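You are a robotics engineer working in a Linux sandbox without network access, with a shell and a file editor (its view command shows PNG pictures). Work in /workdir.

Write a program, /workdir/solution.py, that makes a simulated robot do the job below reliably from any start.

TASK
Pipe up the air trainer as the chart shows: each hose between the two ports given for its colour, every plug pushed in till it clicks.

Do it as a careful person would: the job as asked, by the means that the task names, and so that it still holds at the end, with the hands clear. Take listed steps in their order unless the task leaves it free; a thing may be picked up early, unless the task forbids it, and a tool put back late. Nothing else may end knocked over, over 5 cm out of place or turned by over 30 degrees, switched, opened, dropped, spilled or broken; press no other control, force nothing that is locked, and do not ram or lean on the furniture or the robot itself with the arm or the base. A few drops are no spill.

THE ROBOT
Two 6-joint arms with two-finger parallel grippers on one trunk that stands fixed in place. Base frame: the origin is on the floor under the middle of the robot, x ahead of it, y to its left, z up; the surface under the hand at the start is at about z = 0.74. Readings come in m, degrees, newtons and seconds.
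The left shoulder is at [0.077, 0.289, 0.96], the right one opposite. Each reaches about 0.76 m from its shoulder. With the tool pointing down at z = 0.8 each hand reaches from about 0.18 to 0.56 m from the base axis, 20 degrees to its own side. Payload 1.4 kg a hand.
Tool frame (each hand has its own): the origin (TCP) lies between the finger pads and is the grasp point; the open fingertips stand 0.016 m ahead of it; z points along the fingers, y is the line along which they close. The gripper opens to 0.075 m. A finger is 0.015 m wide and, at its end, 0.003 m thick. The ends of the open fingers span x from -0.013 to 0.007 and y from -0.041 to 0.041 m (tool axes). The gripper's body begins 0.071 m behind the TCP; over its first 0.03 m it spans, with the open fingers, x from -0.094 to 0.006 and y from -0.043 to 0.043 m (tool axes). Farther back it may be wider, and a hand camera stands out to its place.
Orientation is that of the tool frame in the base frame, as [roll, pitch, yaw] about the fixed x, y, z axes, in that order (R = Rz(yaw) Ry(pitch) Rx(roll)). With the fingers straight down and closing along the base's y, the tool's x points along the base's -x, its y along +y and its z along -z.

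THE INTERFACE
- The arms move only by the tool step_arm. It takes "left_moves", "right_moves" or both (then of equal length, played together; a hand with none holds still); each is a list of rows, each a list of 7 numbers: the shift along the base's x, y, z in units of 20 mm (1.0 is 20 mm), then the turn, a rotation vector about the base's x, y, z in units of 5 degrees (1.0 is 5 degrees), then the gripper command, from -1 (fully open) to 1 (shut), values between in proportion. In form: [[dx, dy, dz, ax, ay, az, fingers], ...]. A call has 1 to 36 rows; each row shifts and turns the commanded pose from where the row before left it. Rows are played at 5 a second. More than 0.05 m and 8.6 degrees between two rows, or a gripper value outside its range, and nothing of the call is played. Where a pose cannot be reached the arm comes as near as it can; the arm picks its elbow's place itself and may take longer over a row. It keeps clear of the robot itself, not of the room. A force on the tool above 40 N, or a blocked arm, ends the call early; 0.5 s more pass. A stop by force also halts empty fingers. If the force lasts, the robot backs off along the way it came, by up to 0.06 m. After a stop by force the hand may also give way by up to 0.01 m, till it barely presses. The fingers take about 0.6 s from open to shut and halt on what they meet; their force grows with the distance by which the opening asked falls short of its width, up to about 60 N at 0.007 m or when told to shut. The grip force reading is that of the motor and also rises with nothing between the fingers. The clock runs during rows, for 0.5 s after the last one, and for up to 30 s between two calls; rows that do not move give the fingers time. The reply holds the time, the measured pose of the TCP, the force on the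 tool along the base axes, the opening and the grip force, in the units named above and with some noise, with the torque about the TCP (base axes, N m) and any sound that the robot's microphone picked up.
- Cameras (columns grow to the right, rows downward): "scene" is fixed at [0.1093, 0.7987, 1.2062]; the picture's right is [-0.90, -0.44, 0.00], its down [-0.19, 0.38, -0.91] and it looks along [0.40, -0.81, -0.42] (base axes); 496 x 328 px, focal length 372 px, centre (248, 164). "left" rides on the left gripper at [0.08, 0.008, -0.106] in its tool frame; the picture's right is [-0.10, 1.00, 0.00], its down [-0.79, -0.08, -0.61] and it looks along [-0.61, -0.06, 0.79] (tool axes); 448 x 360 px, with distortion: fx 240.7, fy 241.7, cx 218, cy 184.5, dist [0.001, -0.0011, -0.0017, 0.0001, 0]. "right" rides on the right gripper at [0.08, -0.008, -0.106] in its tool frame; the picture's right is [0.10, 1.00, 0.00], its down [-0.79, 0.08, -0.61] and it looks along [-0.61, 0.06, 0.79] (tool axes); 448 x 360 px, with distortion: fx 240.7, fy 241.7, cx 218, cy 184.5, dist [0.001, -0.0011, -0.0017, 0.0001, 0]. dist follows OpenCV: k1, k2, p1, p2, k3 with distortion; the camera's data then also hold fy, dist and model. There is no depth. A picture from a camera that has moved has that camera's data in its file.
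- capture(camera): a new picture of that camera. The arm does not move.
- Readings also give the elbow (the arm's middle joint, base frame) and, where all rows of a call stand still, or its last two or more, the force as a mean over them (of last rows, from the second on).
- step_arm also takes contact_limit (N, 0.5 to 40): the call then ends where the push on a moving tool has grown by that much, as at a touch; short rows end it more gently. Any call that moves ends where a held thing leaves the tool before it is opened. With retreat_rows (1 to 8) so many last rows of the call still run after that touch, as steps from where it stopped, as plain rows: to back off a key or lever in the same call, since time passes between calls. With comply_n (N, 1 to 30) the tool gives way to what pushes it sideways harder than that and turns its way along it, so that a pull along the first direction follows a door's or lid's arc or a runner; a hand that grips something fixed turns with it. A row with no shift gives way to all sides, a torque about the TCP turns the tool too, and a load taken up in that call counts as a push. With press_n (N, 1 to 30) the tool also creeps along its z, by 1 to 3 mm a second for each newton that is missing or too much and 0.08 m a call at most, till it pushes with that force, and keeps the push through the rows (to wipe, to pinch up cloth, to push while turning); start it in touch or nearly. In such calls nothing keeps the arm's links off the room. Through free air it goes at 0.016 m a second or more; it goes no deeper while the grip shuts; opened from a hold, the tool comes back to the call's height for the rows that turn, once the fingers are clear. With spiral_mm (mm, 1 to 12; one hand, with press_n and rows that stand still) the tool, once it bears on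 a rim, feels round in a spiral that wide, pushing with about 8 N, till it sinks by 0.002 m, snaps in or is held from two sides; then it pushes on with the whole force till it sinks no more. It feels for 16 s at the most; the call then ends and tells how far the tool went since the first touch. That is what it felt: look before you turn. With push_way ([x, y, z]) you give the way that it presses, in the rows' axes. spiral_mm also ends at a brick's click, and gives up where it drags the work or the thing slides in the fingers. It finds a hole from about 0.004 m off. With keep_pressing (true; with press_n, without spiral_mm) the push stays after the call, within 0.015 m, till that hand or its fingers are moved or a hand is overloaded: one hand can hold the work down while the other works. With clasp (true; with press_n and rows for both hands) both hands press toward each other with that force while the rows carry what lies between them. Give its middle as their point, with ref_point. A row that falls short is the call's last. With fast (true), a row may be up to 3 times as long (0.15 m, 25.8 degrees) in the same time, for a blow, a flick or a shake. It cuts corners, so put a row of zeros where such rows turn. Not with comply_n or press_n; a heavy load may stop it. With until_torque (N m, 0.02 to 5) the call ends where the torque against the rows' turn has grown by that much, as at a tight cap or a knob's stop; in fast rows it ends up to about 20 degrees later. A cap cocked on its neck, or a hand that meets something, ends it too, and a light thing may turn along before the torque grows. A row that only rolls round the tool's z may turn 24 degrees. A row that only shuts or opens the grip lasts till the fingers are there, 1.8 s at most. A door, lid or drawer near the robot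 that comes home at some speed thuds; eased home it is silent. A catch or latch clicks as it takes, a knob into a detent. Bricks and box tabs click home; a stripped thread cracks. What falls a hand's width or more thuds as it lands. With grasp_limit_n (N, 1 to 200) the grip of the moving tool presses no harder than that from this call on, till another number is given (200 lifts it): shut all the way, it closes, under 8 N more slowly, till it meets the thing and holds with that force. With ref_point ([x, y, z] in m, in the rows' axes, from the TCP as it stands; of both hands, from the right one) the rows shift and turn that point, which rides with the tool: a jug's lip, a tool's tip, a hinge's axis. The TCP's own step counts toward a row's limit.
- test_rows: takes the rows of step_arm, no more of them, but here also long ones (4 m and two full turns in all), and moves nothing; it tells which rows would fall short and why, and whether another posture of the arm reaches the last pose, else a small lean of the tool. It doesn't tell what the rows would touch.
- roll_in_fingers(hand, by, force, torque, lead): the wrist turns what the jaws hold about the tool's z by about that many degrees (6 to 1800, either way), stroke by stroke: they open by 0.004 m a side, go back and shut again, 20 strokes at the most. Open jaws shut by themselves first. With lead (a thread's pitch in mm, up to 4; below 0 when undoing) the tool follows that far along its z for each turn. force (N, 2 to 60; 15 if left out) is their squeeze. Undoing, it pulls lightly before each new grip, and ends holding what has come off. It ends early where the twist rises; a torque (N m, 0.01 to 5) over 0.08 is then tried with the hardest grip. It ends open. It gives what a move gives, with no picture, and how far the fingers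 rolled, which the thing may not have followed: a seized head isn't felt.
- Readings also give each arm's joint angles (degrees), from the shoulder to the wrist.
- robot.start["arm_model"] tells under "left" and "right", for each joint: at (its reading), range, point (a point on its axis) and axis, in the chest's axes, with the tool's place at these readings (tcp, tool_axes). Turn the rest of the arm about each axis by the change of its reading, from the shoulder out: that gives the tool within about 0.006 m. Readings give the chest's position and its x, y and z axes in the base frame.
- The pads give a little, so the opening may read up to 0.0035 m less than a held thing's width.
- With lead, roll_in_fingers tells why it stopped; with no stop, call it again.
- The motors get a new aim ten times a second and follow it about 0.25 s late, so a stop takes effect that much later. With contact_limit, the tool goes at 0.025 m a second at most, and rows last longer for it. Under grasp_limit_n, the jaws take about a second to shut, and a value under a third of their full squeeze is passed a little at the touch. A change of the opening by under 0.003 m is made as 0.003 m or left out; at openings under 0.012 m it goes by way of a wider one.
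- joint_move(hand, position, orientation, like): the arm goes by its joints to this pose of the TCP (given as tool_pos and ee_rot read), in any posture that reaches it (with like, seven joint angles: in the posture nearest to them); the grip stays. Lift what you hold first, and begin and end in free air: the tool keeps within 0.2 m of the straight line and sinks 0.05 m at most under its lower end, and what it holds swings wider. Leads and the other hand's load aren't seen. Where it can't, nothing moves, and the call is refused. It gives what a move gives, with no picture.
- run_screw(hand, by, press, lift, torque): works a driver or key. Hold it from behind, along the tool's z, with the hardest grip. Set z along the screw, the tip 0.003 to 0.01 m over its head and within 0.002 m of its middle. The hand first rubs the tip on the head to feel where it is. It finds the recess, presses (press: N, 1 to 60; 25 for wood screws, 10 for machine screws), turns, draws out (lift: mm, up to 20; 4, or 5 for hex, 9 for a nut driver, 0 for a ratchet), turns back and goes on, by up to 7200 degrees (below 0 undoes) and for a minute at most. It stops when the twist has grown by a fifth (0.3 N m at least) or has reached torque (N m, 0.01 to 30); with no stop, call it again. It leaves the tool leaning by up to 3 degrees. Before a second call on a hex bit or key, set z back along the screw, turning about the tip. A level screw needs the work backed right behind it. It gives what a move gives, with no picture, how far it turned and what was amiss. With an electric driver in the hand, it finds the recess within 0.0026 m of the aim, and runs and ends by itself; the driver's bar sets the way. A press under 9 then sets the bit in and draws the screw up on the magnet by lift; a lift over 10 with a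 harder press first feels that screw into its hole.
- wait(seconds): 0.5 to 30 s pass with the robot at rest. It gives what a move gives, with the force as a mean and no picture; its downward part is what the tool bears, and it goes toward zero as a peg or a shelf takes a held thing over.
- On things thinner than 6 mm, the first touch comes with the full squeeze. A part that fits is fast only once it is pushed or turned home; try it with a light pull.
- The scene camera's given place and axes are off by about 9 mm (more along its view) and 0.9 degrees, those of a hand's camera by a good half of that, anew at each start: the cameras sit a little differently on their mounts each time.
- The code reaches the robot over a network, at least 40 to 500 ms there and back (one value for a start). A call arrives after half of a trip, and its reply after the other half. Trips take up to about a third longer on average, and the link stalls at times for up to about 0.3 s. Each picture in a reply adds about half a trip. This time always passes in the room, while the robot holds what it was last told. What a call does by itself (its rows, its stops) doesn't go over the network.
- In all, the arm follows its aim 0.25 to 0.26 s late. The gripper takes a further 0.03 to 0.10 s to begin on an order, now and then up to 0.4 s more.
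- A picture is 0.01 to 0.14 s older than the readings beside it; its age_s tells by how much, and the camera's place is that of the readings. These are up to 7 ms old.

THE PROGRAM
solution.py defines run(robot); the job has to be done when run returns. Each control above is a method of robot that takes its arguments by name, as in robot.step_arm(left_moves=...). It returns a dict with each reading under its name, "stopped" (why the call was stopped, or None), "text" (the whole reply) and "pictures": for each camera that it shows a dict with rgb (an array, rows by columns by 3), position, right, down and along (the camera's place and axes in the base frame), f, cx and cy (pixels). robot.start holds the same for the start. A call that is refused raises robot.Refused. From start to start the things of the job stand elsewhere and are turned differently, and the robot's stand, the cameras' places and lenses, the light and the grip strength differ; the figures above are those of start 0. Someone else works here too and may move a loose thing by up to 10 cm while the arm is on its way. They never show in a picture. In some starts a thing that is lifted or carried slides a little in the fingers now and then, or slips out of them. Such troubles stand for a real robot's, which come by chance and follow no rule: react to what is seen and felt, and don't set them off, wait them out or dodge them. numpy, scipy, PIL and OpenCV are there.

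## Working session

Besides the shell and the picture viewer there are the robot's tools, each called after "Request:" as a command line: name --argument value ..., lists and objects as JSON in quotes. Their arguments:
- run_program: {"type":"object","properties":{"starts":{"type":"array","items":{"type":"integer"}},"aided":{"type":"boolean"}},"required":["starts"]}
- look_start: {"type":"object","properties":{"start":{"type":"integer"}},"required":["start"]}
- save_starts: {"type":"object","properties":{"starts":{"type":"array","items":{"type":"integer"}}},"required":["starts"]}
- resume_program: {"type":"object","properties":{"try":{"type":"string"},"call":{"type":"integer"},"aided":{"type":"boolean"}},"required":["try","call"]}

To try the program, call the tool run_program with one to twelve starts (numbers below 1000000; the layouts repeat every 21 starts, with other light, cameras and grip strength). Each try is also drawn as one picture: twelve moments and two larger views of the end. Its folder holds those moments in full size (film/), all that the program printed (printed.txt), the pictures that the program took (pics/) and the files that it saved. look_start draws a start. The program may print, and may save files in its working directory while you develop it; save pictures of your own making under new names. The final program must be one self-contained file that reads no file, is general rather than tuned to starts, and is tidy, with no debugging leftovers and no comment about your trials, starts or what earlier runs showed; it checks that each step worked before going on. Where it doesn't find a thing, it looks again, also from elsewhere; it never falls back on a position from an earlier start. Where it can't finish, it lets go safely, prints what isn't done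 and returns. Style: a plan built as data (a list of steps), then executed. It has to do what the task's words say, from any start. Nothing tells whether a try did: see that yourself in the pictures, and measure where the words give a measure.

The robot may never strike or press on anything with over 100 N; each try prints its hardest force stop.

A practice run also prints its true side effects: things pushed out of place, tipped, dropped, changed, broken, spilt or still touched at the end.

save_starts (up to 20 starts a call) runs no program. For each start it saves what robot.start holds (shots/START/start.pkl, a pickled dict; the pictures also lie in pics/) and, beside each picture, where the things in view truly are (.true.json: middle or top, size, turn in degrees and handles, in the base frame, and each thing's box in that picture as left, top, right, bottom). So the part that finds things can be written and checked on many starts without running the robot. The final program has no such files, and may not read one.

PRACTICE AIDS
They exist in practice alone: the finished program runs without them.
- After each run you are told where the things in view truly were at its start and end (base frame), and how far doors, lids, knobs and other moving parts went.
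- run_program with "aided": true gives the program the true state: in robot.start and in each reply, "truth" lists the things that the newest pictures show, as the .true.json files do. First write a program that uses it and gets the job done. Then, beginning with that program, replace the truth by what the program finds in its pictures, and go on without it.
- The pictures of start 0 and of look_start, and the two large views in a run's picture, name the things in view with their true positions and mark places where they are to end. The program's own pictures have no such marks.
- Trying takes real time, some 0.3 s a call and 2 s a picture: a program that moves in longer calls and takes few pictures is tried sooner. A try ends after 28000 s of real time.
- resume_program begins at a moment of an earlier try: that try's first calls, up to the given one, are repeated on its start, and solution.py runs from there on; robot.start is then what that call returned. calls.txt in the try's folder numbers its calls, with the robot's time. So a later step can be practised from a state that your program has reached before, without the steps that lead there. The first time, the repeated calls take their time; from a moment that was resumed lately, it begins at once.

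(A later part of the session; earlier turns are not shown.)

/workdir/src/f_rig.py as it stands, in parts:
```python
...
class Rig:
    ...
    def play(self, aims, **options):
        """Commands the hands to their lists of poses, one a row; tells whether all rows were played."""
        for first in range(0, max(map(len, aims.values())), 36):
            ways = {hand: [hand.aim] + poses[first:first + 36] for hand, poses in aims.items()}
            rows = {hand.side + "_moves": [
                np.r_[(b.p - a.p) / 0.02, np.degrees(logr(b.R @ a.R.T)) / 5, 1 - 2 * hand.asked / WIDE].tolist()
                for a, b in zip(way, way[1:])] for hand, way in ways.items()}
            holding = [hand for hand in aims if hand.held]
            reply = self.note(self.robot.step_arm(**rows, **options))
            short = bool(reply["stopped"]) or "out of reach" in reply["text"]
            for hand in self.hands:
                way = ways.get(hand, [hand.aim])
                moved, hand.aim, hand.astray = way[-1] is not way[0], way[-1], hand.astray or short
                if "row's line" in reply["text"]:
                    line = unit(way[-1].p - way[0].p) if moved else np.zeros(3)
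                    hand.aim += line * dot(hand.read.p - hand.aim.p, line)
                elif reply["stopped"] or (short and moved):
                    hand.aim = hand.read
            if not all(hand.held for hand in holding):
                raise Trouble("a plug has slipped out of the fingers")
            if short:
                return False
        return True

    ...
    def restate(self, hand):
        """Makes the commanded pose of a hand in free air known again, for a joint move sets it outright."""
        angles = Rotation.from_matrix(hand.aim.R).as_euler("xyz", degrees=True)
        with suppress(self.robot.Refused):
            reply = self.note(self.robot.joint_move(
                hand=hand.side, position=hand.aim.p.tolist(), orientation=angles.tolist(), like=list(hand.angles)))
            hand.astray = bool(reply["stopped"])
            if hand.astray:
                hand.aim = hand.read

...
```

```bash
cd /workdir && cp old/solution_033.py solution.py && grep -v sight runs/035_start8406/trace.txt | cut -c1-170
```

```text
3 1030s > find_trainer
5 1033s < find_trainer  = None  <580 -35 815 t1> <575 170 813 t0>
5 1033s > calibrate right
13 1050s < calibrate  = None  <580 -35 815 t1> <575 170 813 t0>
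23 1065s < straddle [right blue main valve IN] = P(584 -34 787 az0 el0)  <580 -35 815 t1> <575 170 813 t0>
24 1066s < close_on [right] = True R(585 -34 812 t0 a30 g12.9) <580 -35 815 t0> <575 170 813 t0>
24 1066s < seize [right blue main valve IN] = P(584 -34 787 az0 el0) R(585 -34 812 t0 a30 g12.9) <580 -35 815 t0> <575 170 813 t0>
25 1066s < tip_offset [right main valve IN] = [0.7, -0.4, -11.7] R(585 -35 811 t0 a30 g12.9) <580 -35 815 t0> <575 170 813 t0>
26 1070s      push [569.6, -36.2, 807.8] F [2.3, 0.5, 24.0] <580 -35 814 t1> <575 170 813 t0>
27 1072s      push [575.6, -33.4, 820.0] F [3.8, 1.6, 14.6] <579 -35 814 t3> <575 170 813 t0>
27 1072s < push [right] = True R(581 -33 807 t3 a30 g12.9) <579 -35 814 t3> <575 170 813 t0>
28 1072s < tip_offset [right main valve IN] = [1.3, -0.0, -12.1] R(583 -34 811 t4 a30 g12.9) <579 -35 814 t3> <575 170 813 t0>
29 1076s      push [574.0, -37.3, 810.6] F [-2.4, -1.3, 23.7] <580 -35 814 t2> <575 170 813 t0>
30 1077s      push [580.3, -35.4, 823.2] F [2.7, 1.6, 14.5] <580 -35 814 t0> <575 170 813 t0>
30 1077s < push [right] = True R(585 -35 810 t1 a30 g12.9) <580 -35 814 t0> <575 170 813 t0>
31 1077s < tip_offset [right main valve IN] = [1.0, -0.2, -12.6] R(585 -34 810 t1 a30 g12.9) <580 -35 814 t0> <575 170 813 t0>
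32 1081s      push [568.4, -36.6, 808.8] F [0.9, -1.2, 27.3] <579 -35 814 t3> <575 170 813 t0>
33 1083s      push [576.7, -34.6, 822.9] F [3.0, 0.1, 17.1] <579 -35 814 t3> <575 170 813 t0>
33 1083s < push [right] = True R(583 -34 810 t8 a30 g12.9) <579 -35 814 t3> <575 170 813 t0>
34 1083s < tip_offset [right main valve IN] = [3.4, 0.2, -12.2] R(584 -35 811 t8 a30 g12.9) <579 -35 814 t3> <575 170 813 t0>
35 1086s    ! play ["right hand out of reach, approached as far as the arm can: row 1 (row 1: the arm can't take that pose from this posture; short by 0.0 m and 4.0 degre
37 1089s < release [right] = None  <580 -35 815 t1> <575 170 813 t0>
49 1105s < straddle [right blue main valve IN] = P(584 -34 786 az0 el0)  <580 -35 815 t1> <575 170 813 t0>
50 1107s < close_on [right] = True R(584 -34 812 t0 a30 g13.1) <580 -35 815 t0> <575 170 813 t0>
50 1107s < seize [right blue main valve IN] = P(584 -34 786 az0 el0) R(584 -34 812 t0 a30 g13.1) <580 -35 815 t0> <575 170 813 t0>
51 1107s < tip_offset [right main valve IN] = [0.1, -0.5, -12.7] R(584 -34 811 t0 a30 g13.1) <580 -35 815 t0> <575 170 813 t0>
52 1109s      push [578.8, -34.7, 824.3] F [1.8, 1.0, -4.0] <580 -35 815 t1> <575 170 813 t0>
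53 1110s      push [578.3, -34.2, 823.3] F [10.2, 6.6, 2.2] <580 -35 815 t1> <575 170 813 t0>
53 1110s < push [right] = True R(583 -34 811 t1 a30 g13.1) <580 -35 815 t1> <575 170 813 t0>
54 1110s < tip_offset [right main valve IN] = [0.2, -0.4, -12.7] R(584 -34 811 t1 a30 g13.1) <580 -35 815 t1> <575 170 813 t0>
55 1112s      push [579.5, -34.4, 825.7] F [-14.2, -8.9, -11.7] <580 -35 815 t1> <575 170 813 t0>
56 1113s      push [579.3, -35.3, 824.0] F [-7.3, -5.2, 0.3] <580 -35 815 t1> <575 170 813 t0>
56 1113s < push [right] = True R(584 -35 811 t1 a30 g13.1) <580 -35 815 t1> <575 170 813 t0>
57 1113s < tip_offset [right main valve IN] = [0.1, -0.2, -11.9] R(584 -34 811 t1 a30 g13.1) <580 -35 815 t1> <575 170 813 t0>
58 1116s      push [580.4, -34.4, 827.1] F [6.5, 3.6, -2.7] <580 -35 816 t1> <575 170 813 t0>
59 1117s      push [579.2, -35.1, 824.1] F [-8.6, -5.2, 1.3] <580 -35 816 t1> <575 170 813 t0>
59 1117s < push [right] = True R(584 -34 811 t1 a30 g13.1) <580 -35 816 t1> <575 170 813 t0>
60 1117s < tip_offset [right main valve IN] = [-0.1, -0.2, -11.5] R(583 -34 811 t1 a30 g13.1) <580 -35 816 t1> <575 170 813 t0>
61 1120s      push [580.5, -33.8, 828.5] F [9.0, 5.8, -7.3] <580 -35 816 t1> <575 170 813 t0>
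62 1121s      push [578.8, -34.2, 824.8] F [-10.3, -7.5, 0.3] <580 -35 816 t1> <575 170 813 t0>
62 1121s < push [right] = True R(583 -34 812 t1 a30 g13.1) <580 -35 816 t1> <575 170 813 t0>
63 1121s < tip_offset [right main valve IN] = [-0.0, -0.3, -11.4] R(584 -34 812 t1 a30 g13.1) <580 -35 816 t1> <575 170 813 t0>
64 1124s    ! play ['heard: pop'] 
64 1124s      push [608.8, -21.1, 855.0] F [10.9, 6.4, -0.6] <610 -20 846 t9> <575 170 813 t0>
65 1126s      push [606.3, -21.7, 857.2] F [-4.9, -2.3, -0.3] <590 -31 823 t2> <575 170 813 t0>
65 1126s < push [right] = True R(611 -21 845 t3 a30 g13.1) <590 -31 823 t2> <575 170 813 t0>
66 1126s < tip_offset [right main valve IN] = [28.7, 12.8, 21.3] R(611 -21 845 t3 a30 g13.1) <591 -31 830 t2> <575 170 813 t0>
66 1126s < pull_out [right main valve IN] = True R(611 -21 845 t3 a30 g13.1) <591 -31 830 t2> <575 170 813 t0>
66 1126s real 270 MB 122
```

```bash
cd /workdir && cmp solution.py runs/033_start8400/solution.py && echo same; ls runs/033_start8405/film; for r in runs/033_*; do echo $r $(cat $r/printed.txt | tr '\n' ';'); done; python3 - <<'E'
import cv2,glob,numpy as np
ims=[]
for r in sorted(glob.glob('/workdir/runs/033_*')):
    f=sorted(glob.glob(r+'/film/*'))
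    im=cv2.imread([x for x in f if 'scene' in x or True][-1]); 
    print(r,f[-1].split('/')[-1],im.shape)
E
```

```text
same
00_0s.png
01_37s.png
02_81s.png
03_125s.png
04_180s.png
05_253s.png
06_320s.png
07_443s.png
08_607s.png
09_750s.png
10_880s.png
11_976s.png
runs/033_start8400
runs/033_start8401
runs/033_start8402
runs/033_start8403 the fingers met something above the table;
runs/033_start8404
runs/033_start8405
runs/033_start8406
runs/033_start8407
runs/033_start8408
runs/033_start8409
runs/033_start8415
runs/033_start8419 the green plug does not lie as expected;
/workdir/runs/033_start8400 11_959s.png (400, 640, 3)
/workdir/runs/033_start8401 11_1085s.png (400, 640, 3)
/workdir/runs/033_start8402 11_926s.png (400, 640, 3)
/workdir/runs/033_start8403 11_902s.png (400, 640, 3)
/workdir/runs/033_start8404 11_925s.png (400, 640, 3)
/workdir/runs/033_start8405 11_976s.png (400, 640, 3)
/workdir/runs/033_start8406 11_1029s.png (400, 640, 3)
/workdir/runs/033_start8407 11_942s.png (400, 640, 3)
/workdir/runs/033_start8408 11_956s.png (400, 640, 3)
/workdir/runs/033_start8409 11_990s.png (400, 640, 3)
/workdir/runs/033_start8415 11_892s.png (400, 640, 3)
/workdir/runs/033_start8419 11_922s.png (400, 640, 3)
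```

View /workdir/runs/033_start8407/film.png

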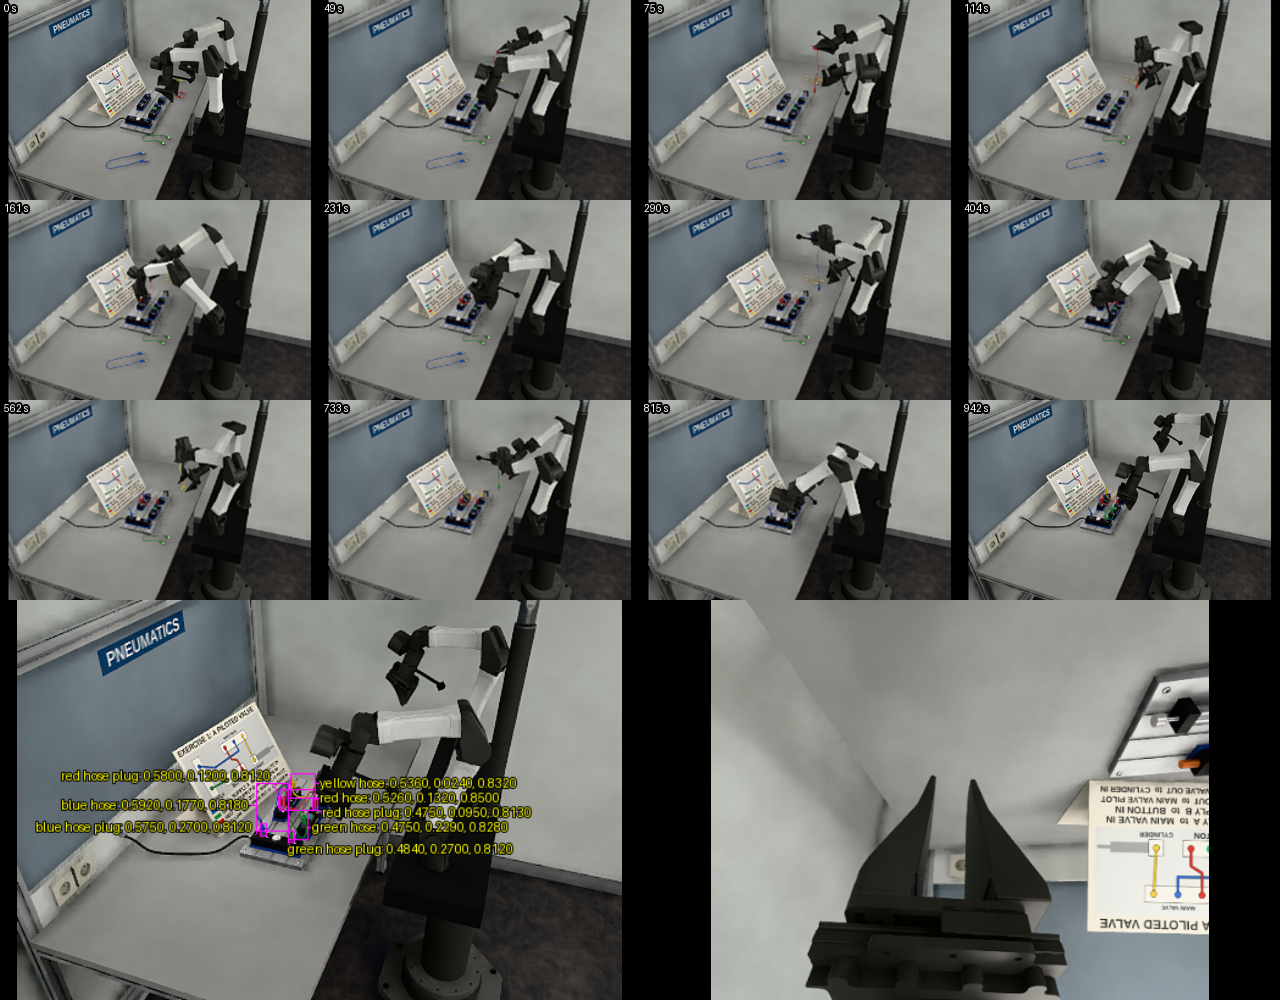

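```bash
cd /workdir && cat runs/033_start8407/pics/004_left.json | head -40; python3 - <<'E'
import cv2,glob,json,numpy as np,re
rows=[]
for s,y0 in ((8405,0),(8407,.1),(8409,0)):
    fs=sorted(glob.glob('/workdir/runs/033_start%d/pics/*.json'%s),key=lambda f:int(f.split('/')[-1].split('_')[0]))
    print(s,len(fs),fs[-1])
E
```

```text
8405 197 /workdir/runs/033_start8405/pics/654_left.json
8407 200 /workdir/runs/033_start8407/pics/662_left.json
8409 210 /workdir/runs/033_start8409/pics/701_left.jsoncat: runs/033_start8407/pics/004_left.json: No such file or directory
```

```bash
cd /workdir && python3 - <<'E'
import cv2,glob,json,numpy as np,re
rows=[]
for s,y0 in ((8405,0),(8407,.1),(8409,0)):
    fs=sorted(glob.glob('/workdir/runs/033_start%d/pics/*.json'%s),key=lambda f:int(f.split('/')[-1].split('_')[0]))
    c=[]
    for f in fs[-45:]:
        d=json.load(open(f)); R=np.array([d['right'],d['down'],d['along']]); p=R@(np.array([.56,y0-.035,.82])-d['position'])
        uv=p[:2]/p[2]*d['f']+[d['cx'],d['cy']]
        if p[2]>0 and 60<uv[0]<390 and 35<uv[1]<170: c.append((f,uv,p[2]))
    pick=[c[0],c[len(c)//2],c[-1]]
    row=[]
    for f,uv,z in pick:
        im=cv2.imread(f[:-4]+'png'); x,y=np.clip(uv,[90,60],[358,300]).astype(int)
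        im=cv2.resize(im[y-60:y+60,x-90:x+90],None,fx=3,fy=3,interpolation=cv2.INTER_CUBIC)[::-1,::-1].copy()
        cv2.putText(im,'%d %s'%(s,f.split('/')[-1]),(4,16),0,0.5,(0,255,255),1); row.append(im)
    rows.append(np.hstack(row))
cv2.imwrite('tmp/end_check.png',np.vstack(rows))
E
grep -n "" runs/033_start8403/calls.txt | awk '{print $4}' | tr '\n' ' ' | sed 's/step_arm/s/g;s/capture/C/g;s/wait/w/g;s/joint_move/J/g' | tr -d ' ' | fold -w 100
```

```text
ssCsCssCsCssCssCsCsCssssssssssJsCsssssJssJCwCwCsCwCwCssCwCwCssssCssssCwCwwCwwCwCsCwCwwCwCssCwCwCsssC
sCsCsCsCCssCsCsCsssssCssssssssssssCsssCssCsCsCCssCssCsCsCsssssCsssssssssssCssssssJssJCwCwwCwwCwwCwwC
wCsCwCwCssCwCwCsssCssssCwCwCsCwCwCssCwCwCsssCsCsssCssCsCsCsCsCCssCsCsCsssssCsssssssssssCsssCsssCsCsC
sCCssCsCsCsssssCsssssssssCssssJsJsssCwCwwCwCsCwCwCssCwCwCssCssssCwCwCsCwCwCssCwCwCsssCsCsssCssCsCCss
CsCsCsssssCssssssssssssCsssCsssCsCsCsCCssCssCsCsCssssCssssssssssCssssssJssJCwCwCsCwCwCssCwCwCsssCsss
sCwCwwCwwCwwCwCsCwCwCssCwCwwCwCsssCsCsCsssCsCsCsCsCCssCssCssCsCsCsssssCssssssssssssCsCssCsCsCCssCsCs
CsssssCssssssssss
```

View /workdir/tmp/end_check.png

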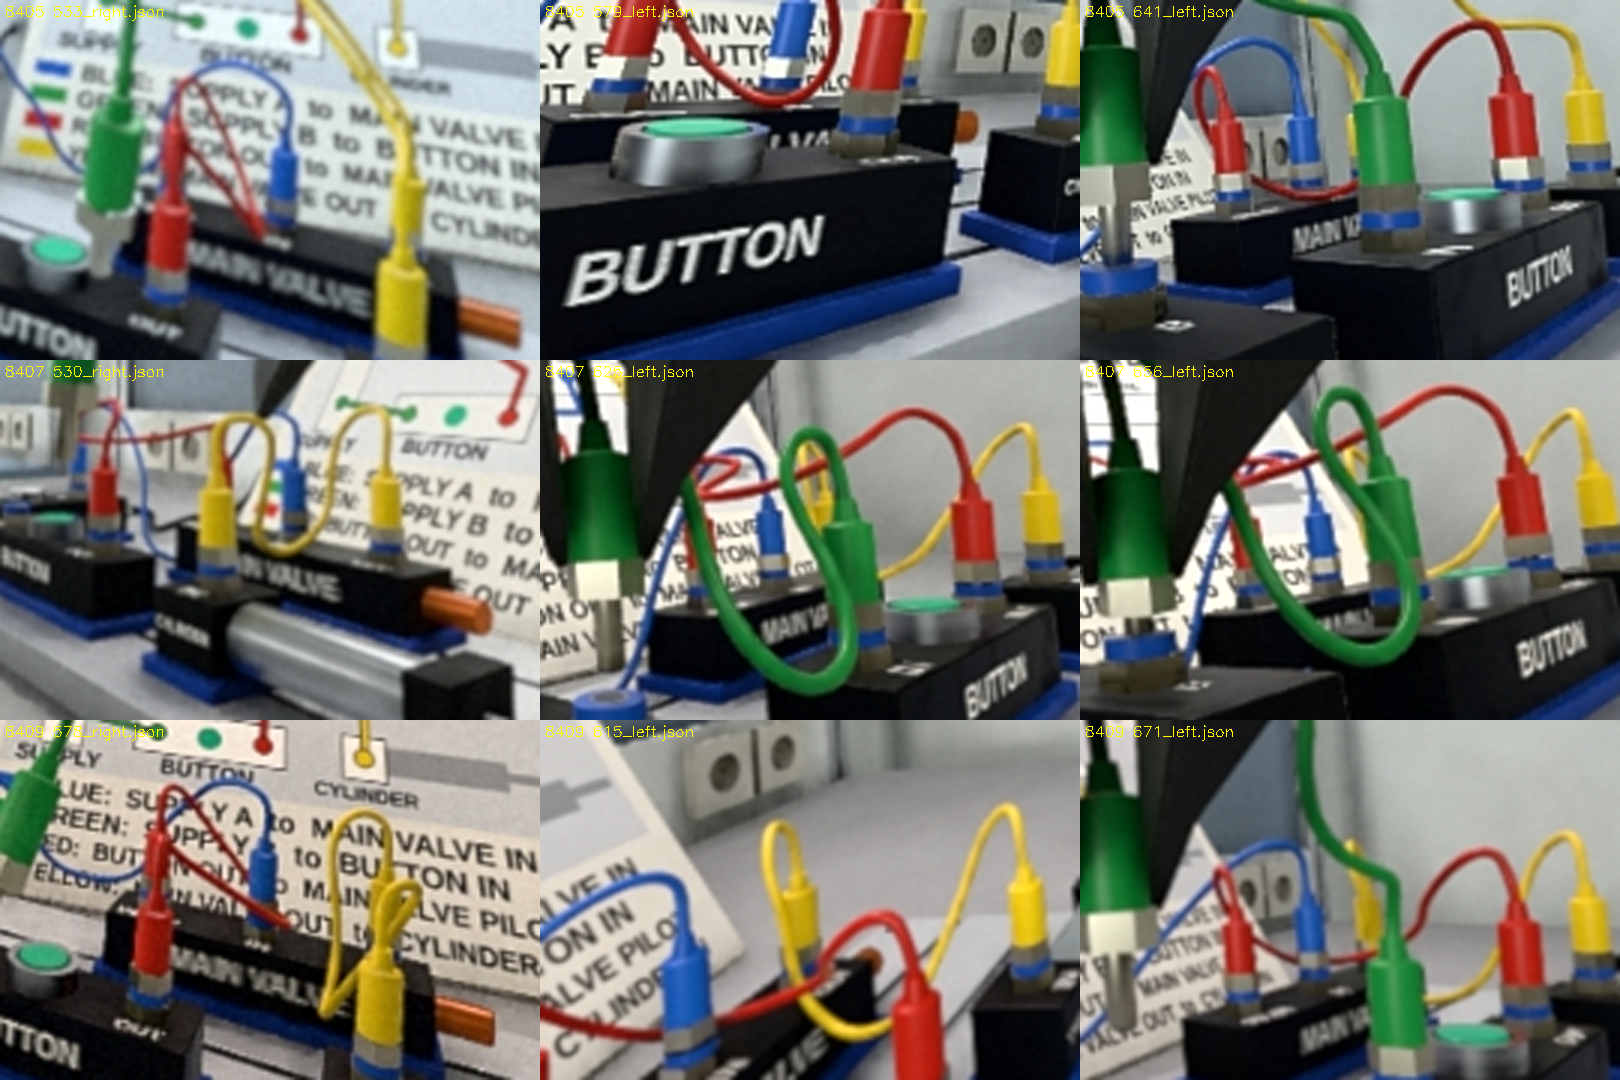

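```bash
cd /workdir && cmp solution.py runs/033_start8400/solution.py && echo same_as_tested && python3 -m py_compile solution.py && echo compiles && wc -l solution.py && grep -n -i "chart" solution.py | head -20
```

```text
same_as_tested
compiles
1459 solution.py
759:# The chart: each hose's two ports in the order of plugging, with the hand that has the easier way to each.
760:CHART = {"red": {"main valve PILOT": "left", "button OUT": "right"},
776:    return norm(np.subtract(*(PORTS[port] for port in CHART[colour]))) + 0.15
794:        self.loose = {colour: [] for colour in CHART}
809:        return self.hands[CHART[colour][port] == "right"]
812:        return [port for port in CHART[colour] if port not in self.plugged]
873:        """Tells a plug on the table from the trainer's coloured parts, the plugs in it and the chart."""
972:        plugged = [port for port in CHART[colour] if port in self.plugged]
1392:        for colour, ports in CHART.items():
1444:HOSES = [stage for colour, ports in CHART.items() for stage in (
1456:    for colour, ports in CHART.items():
```

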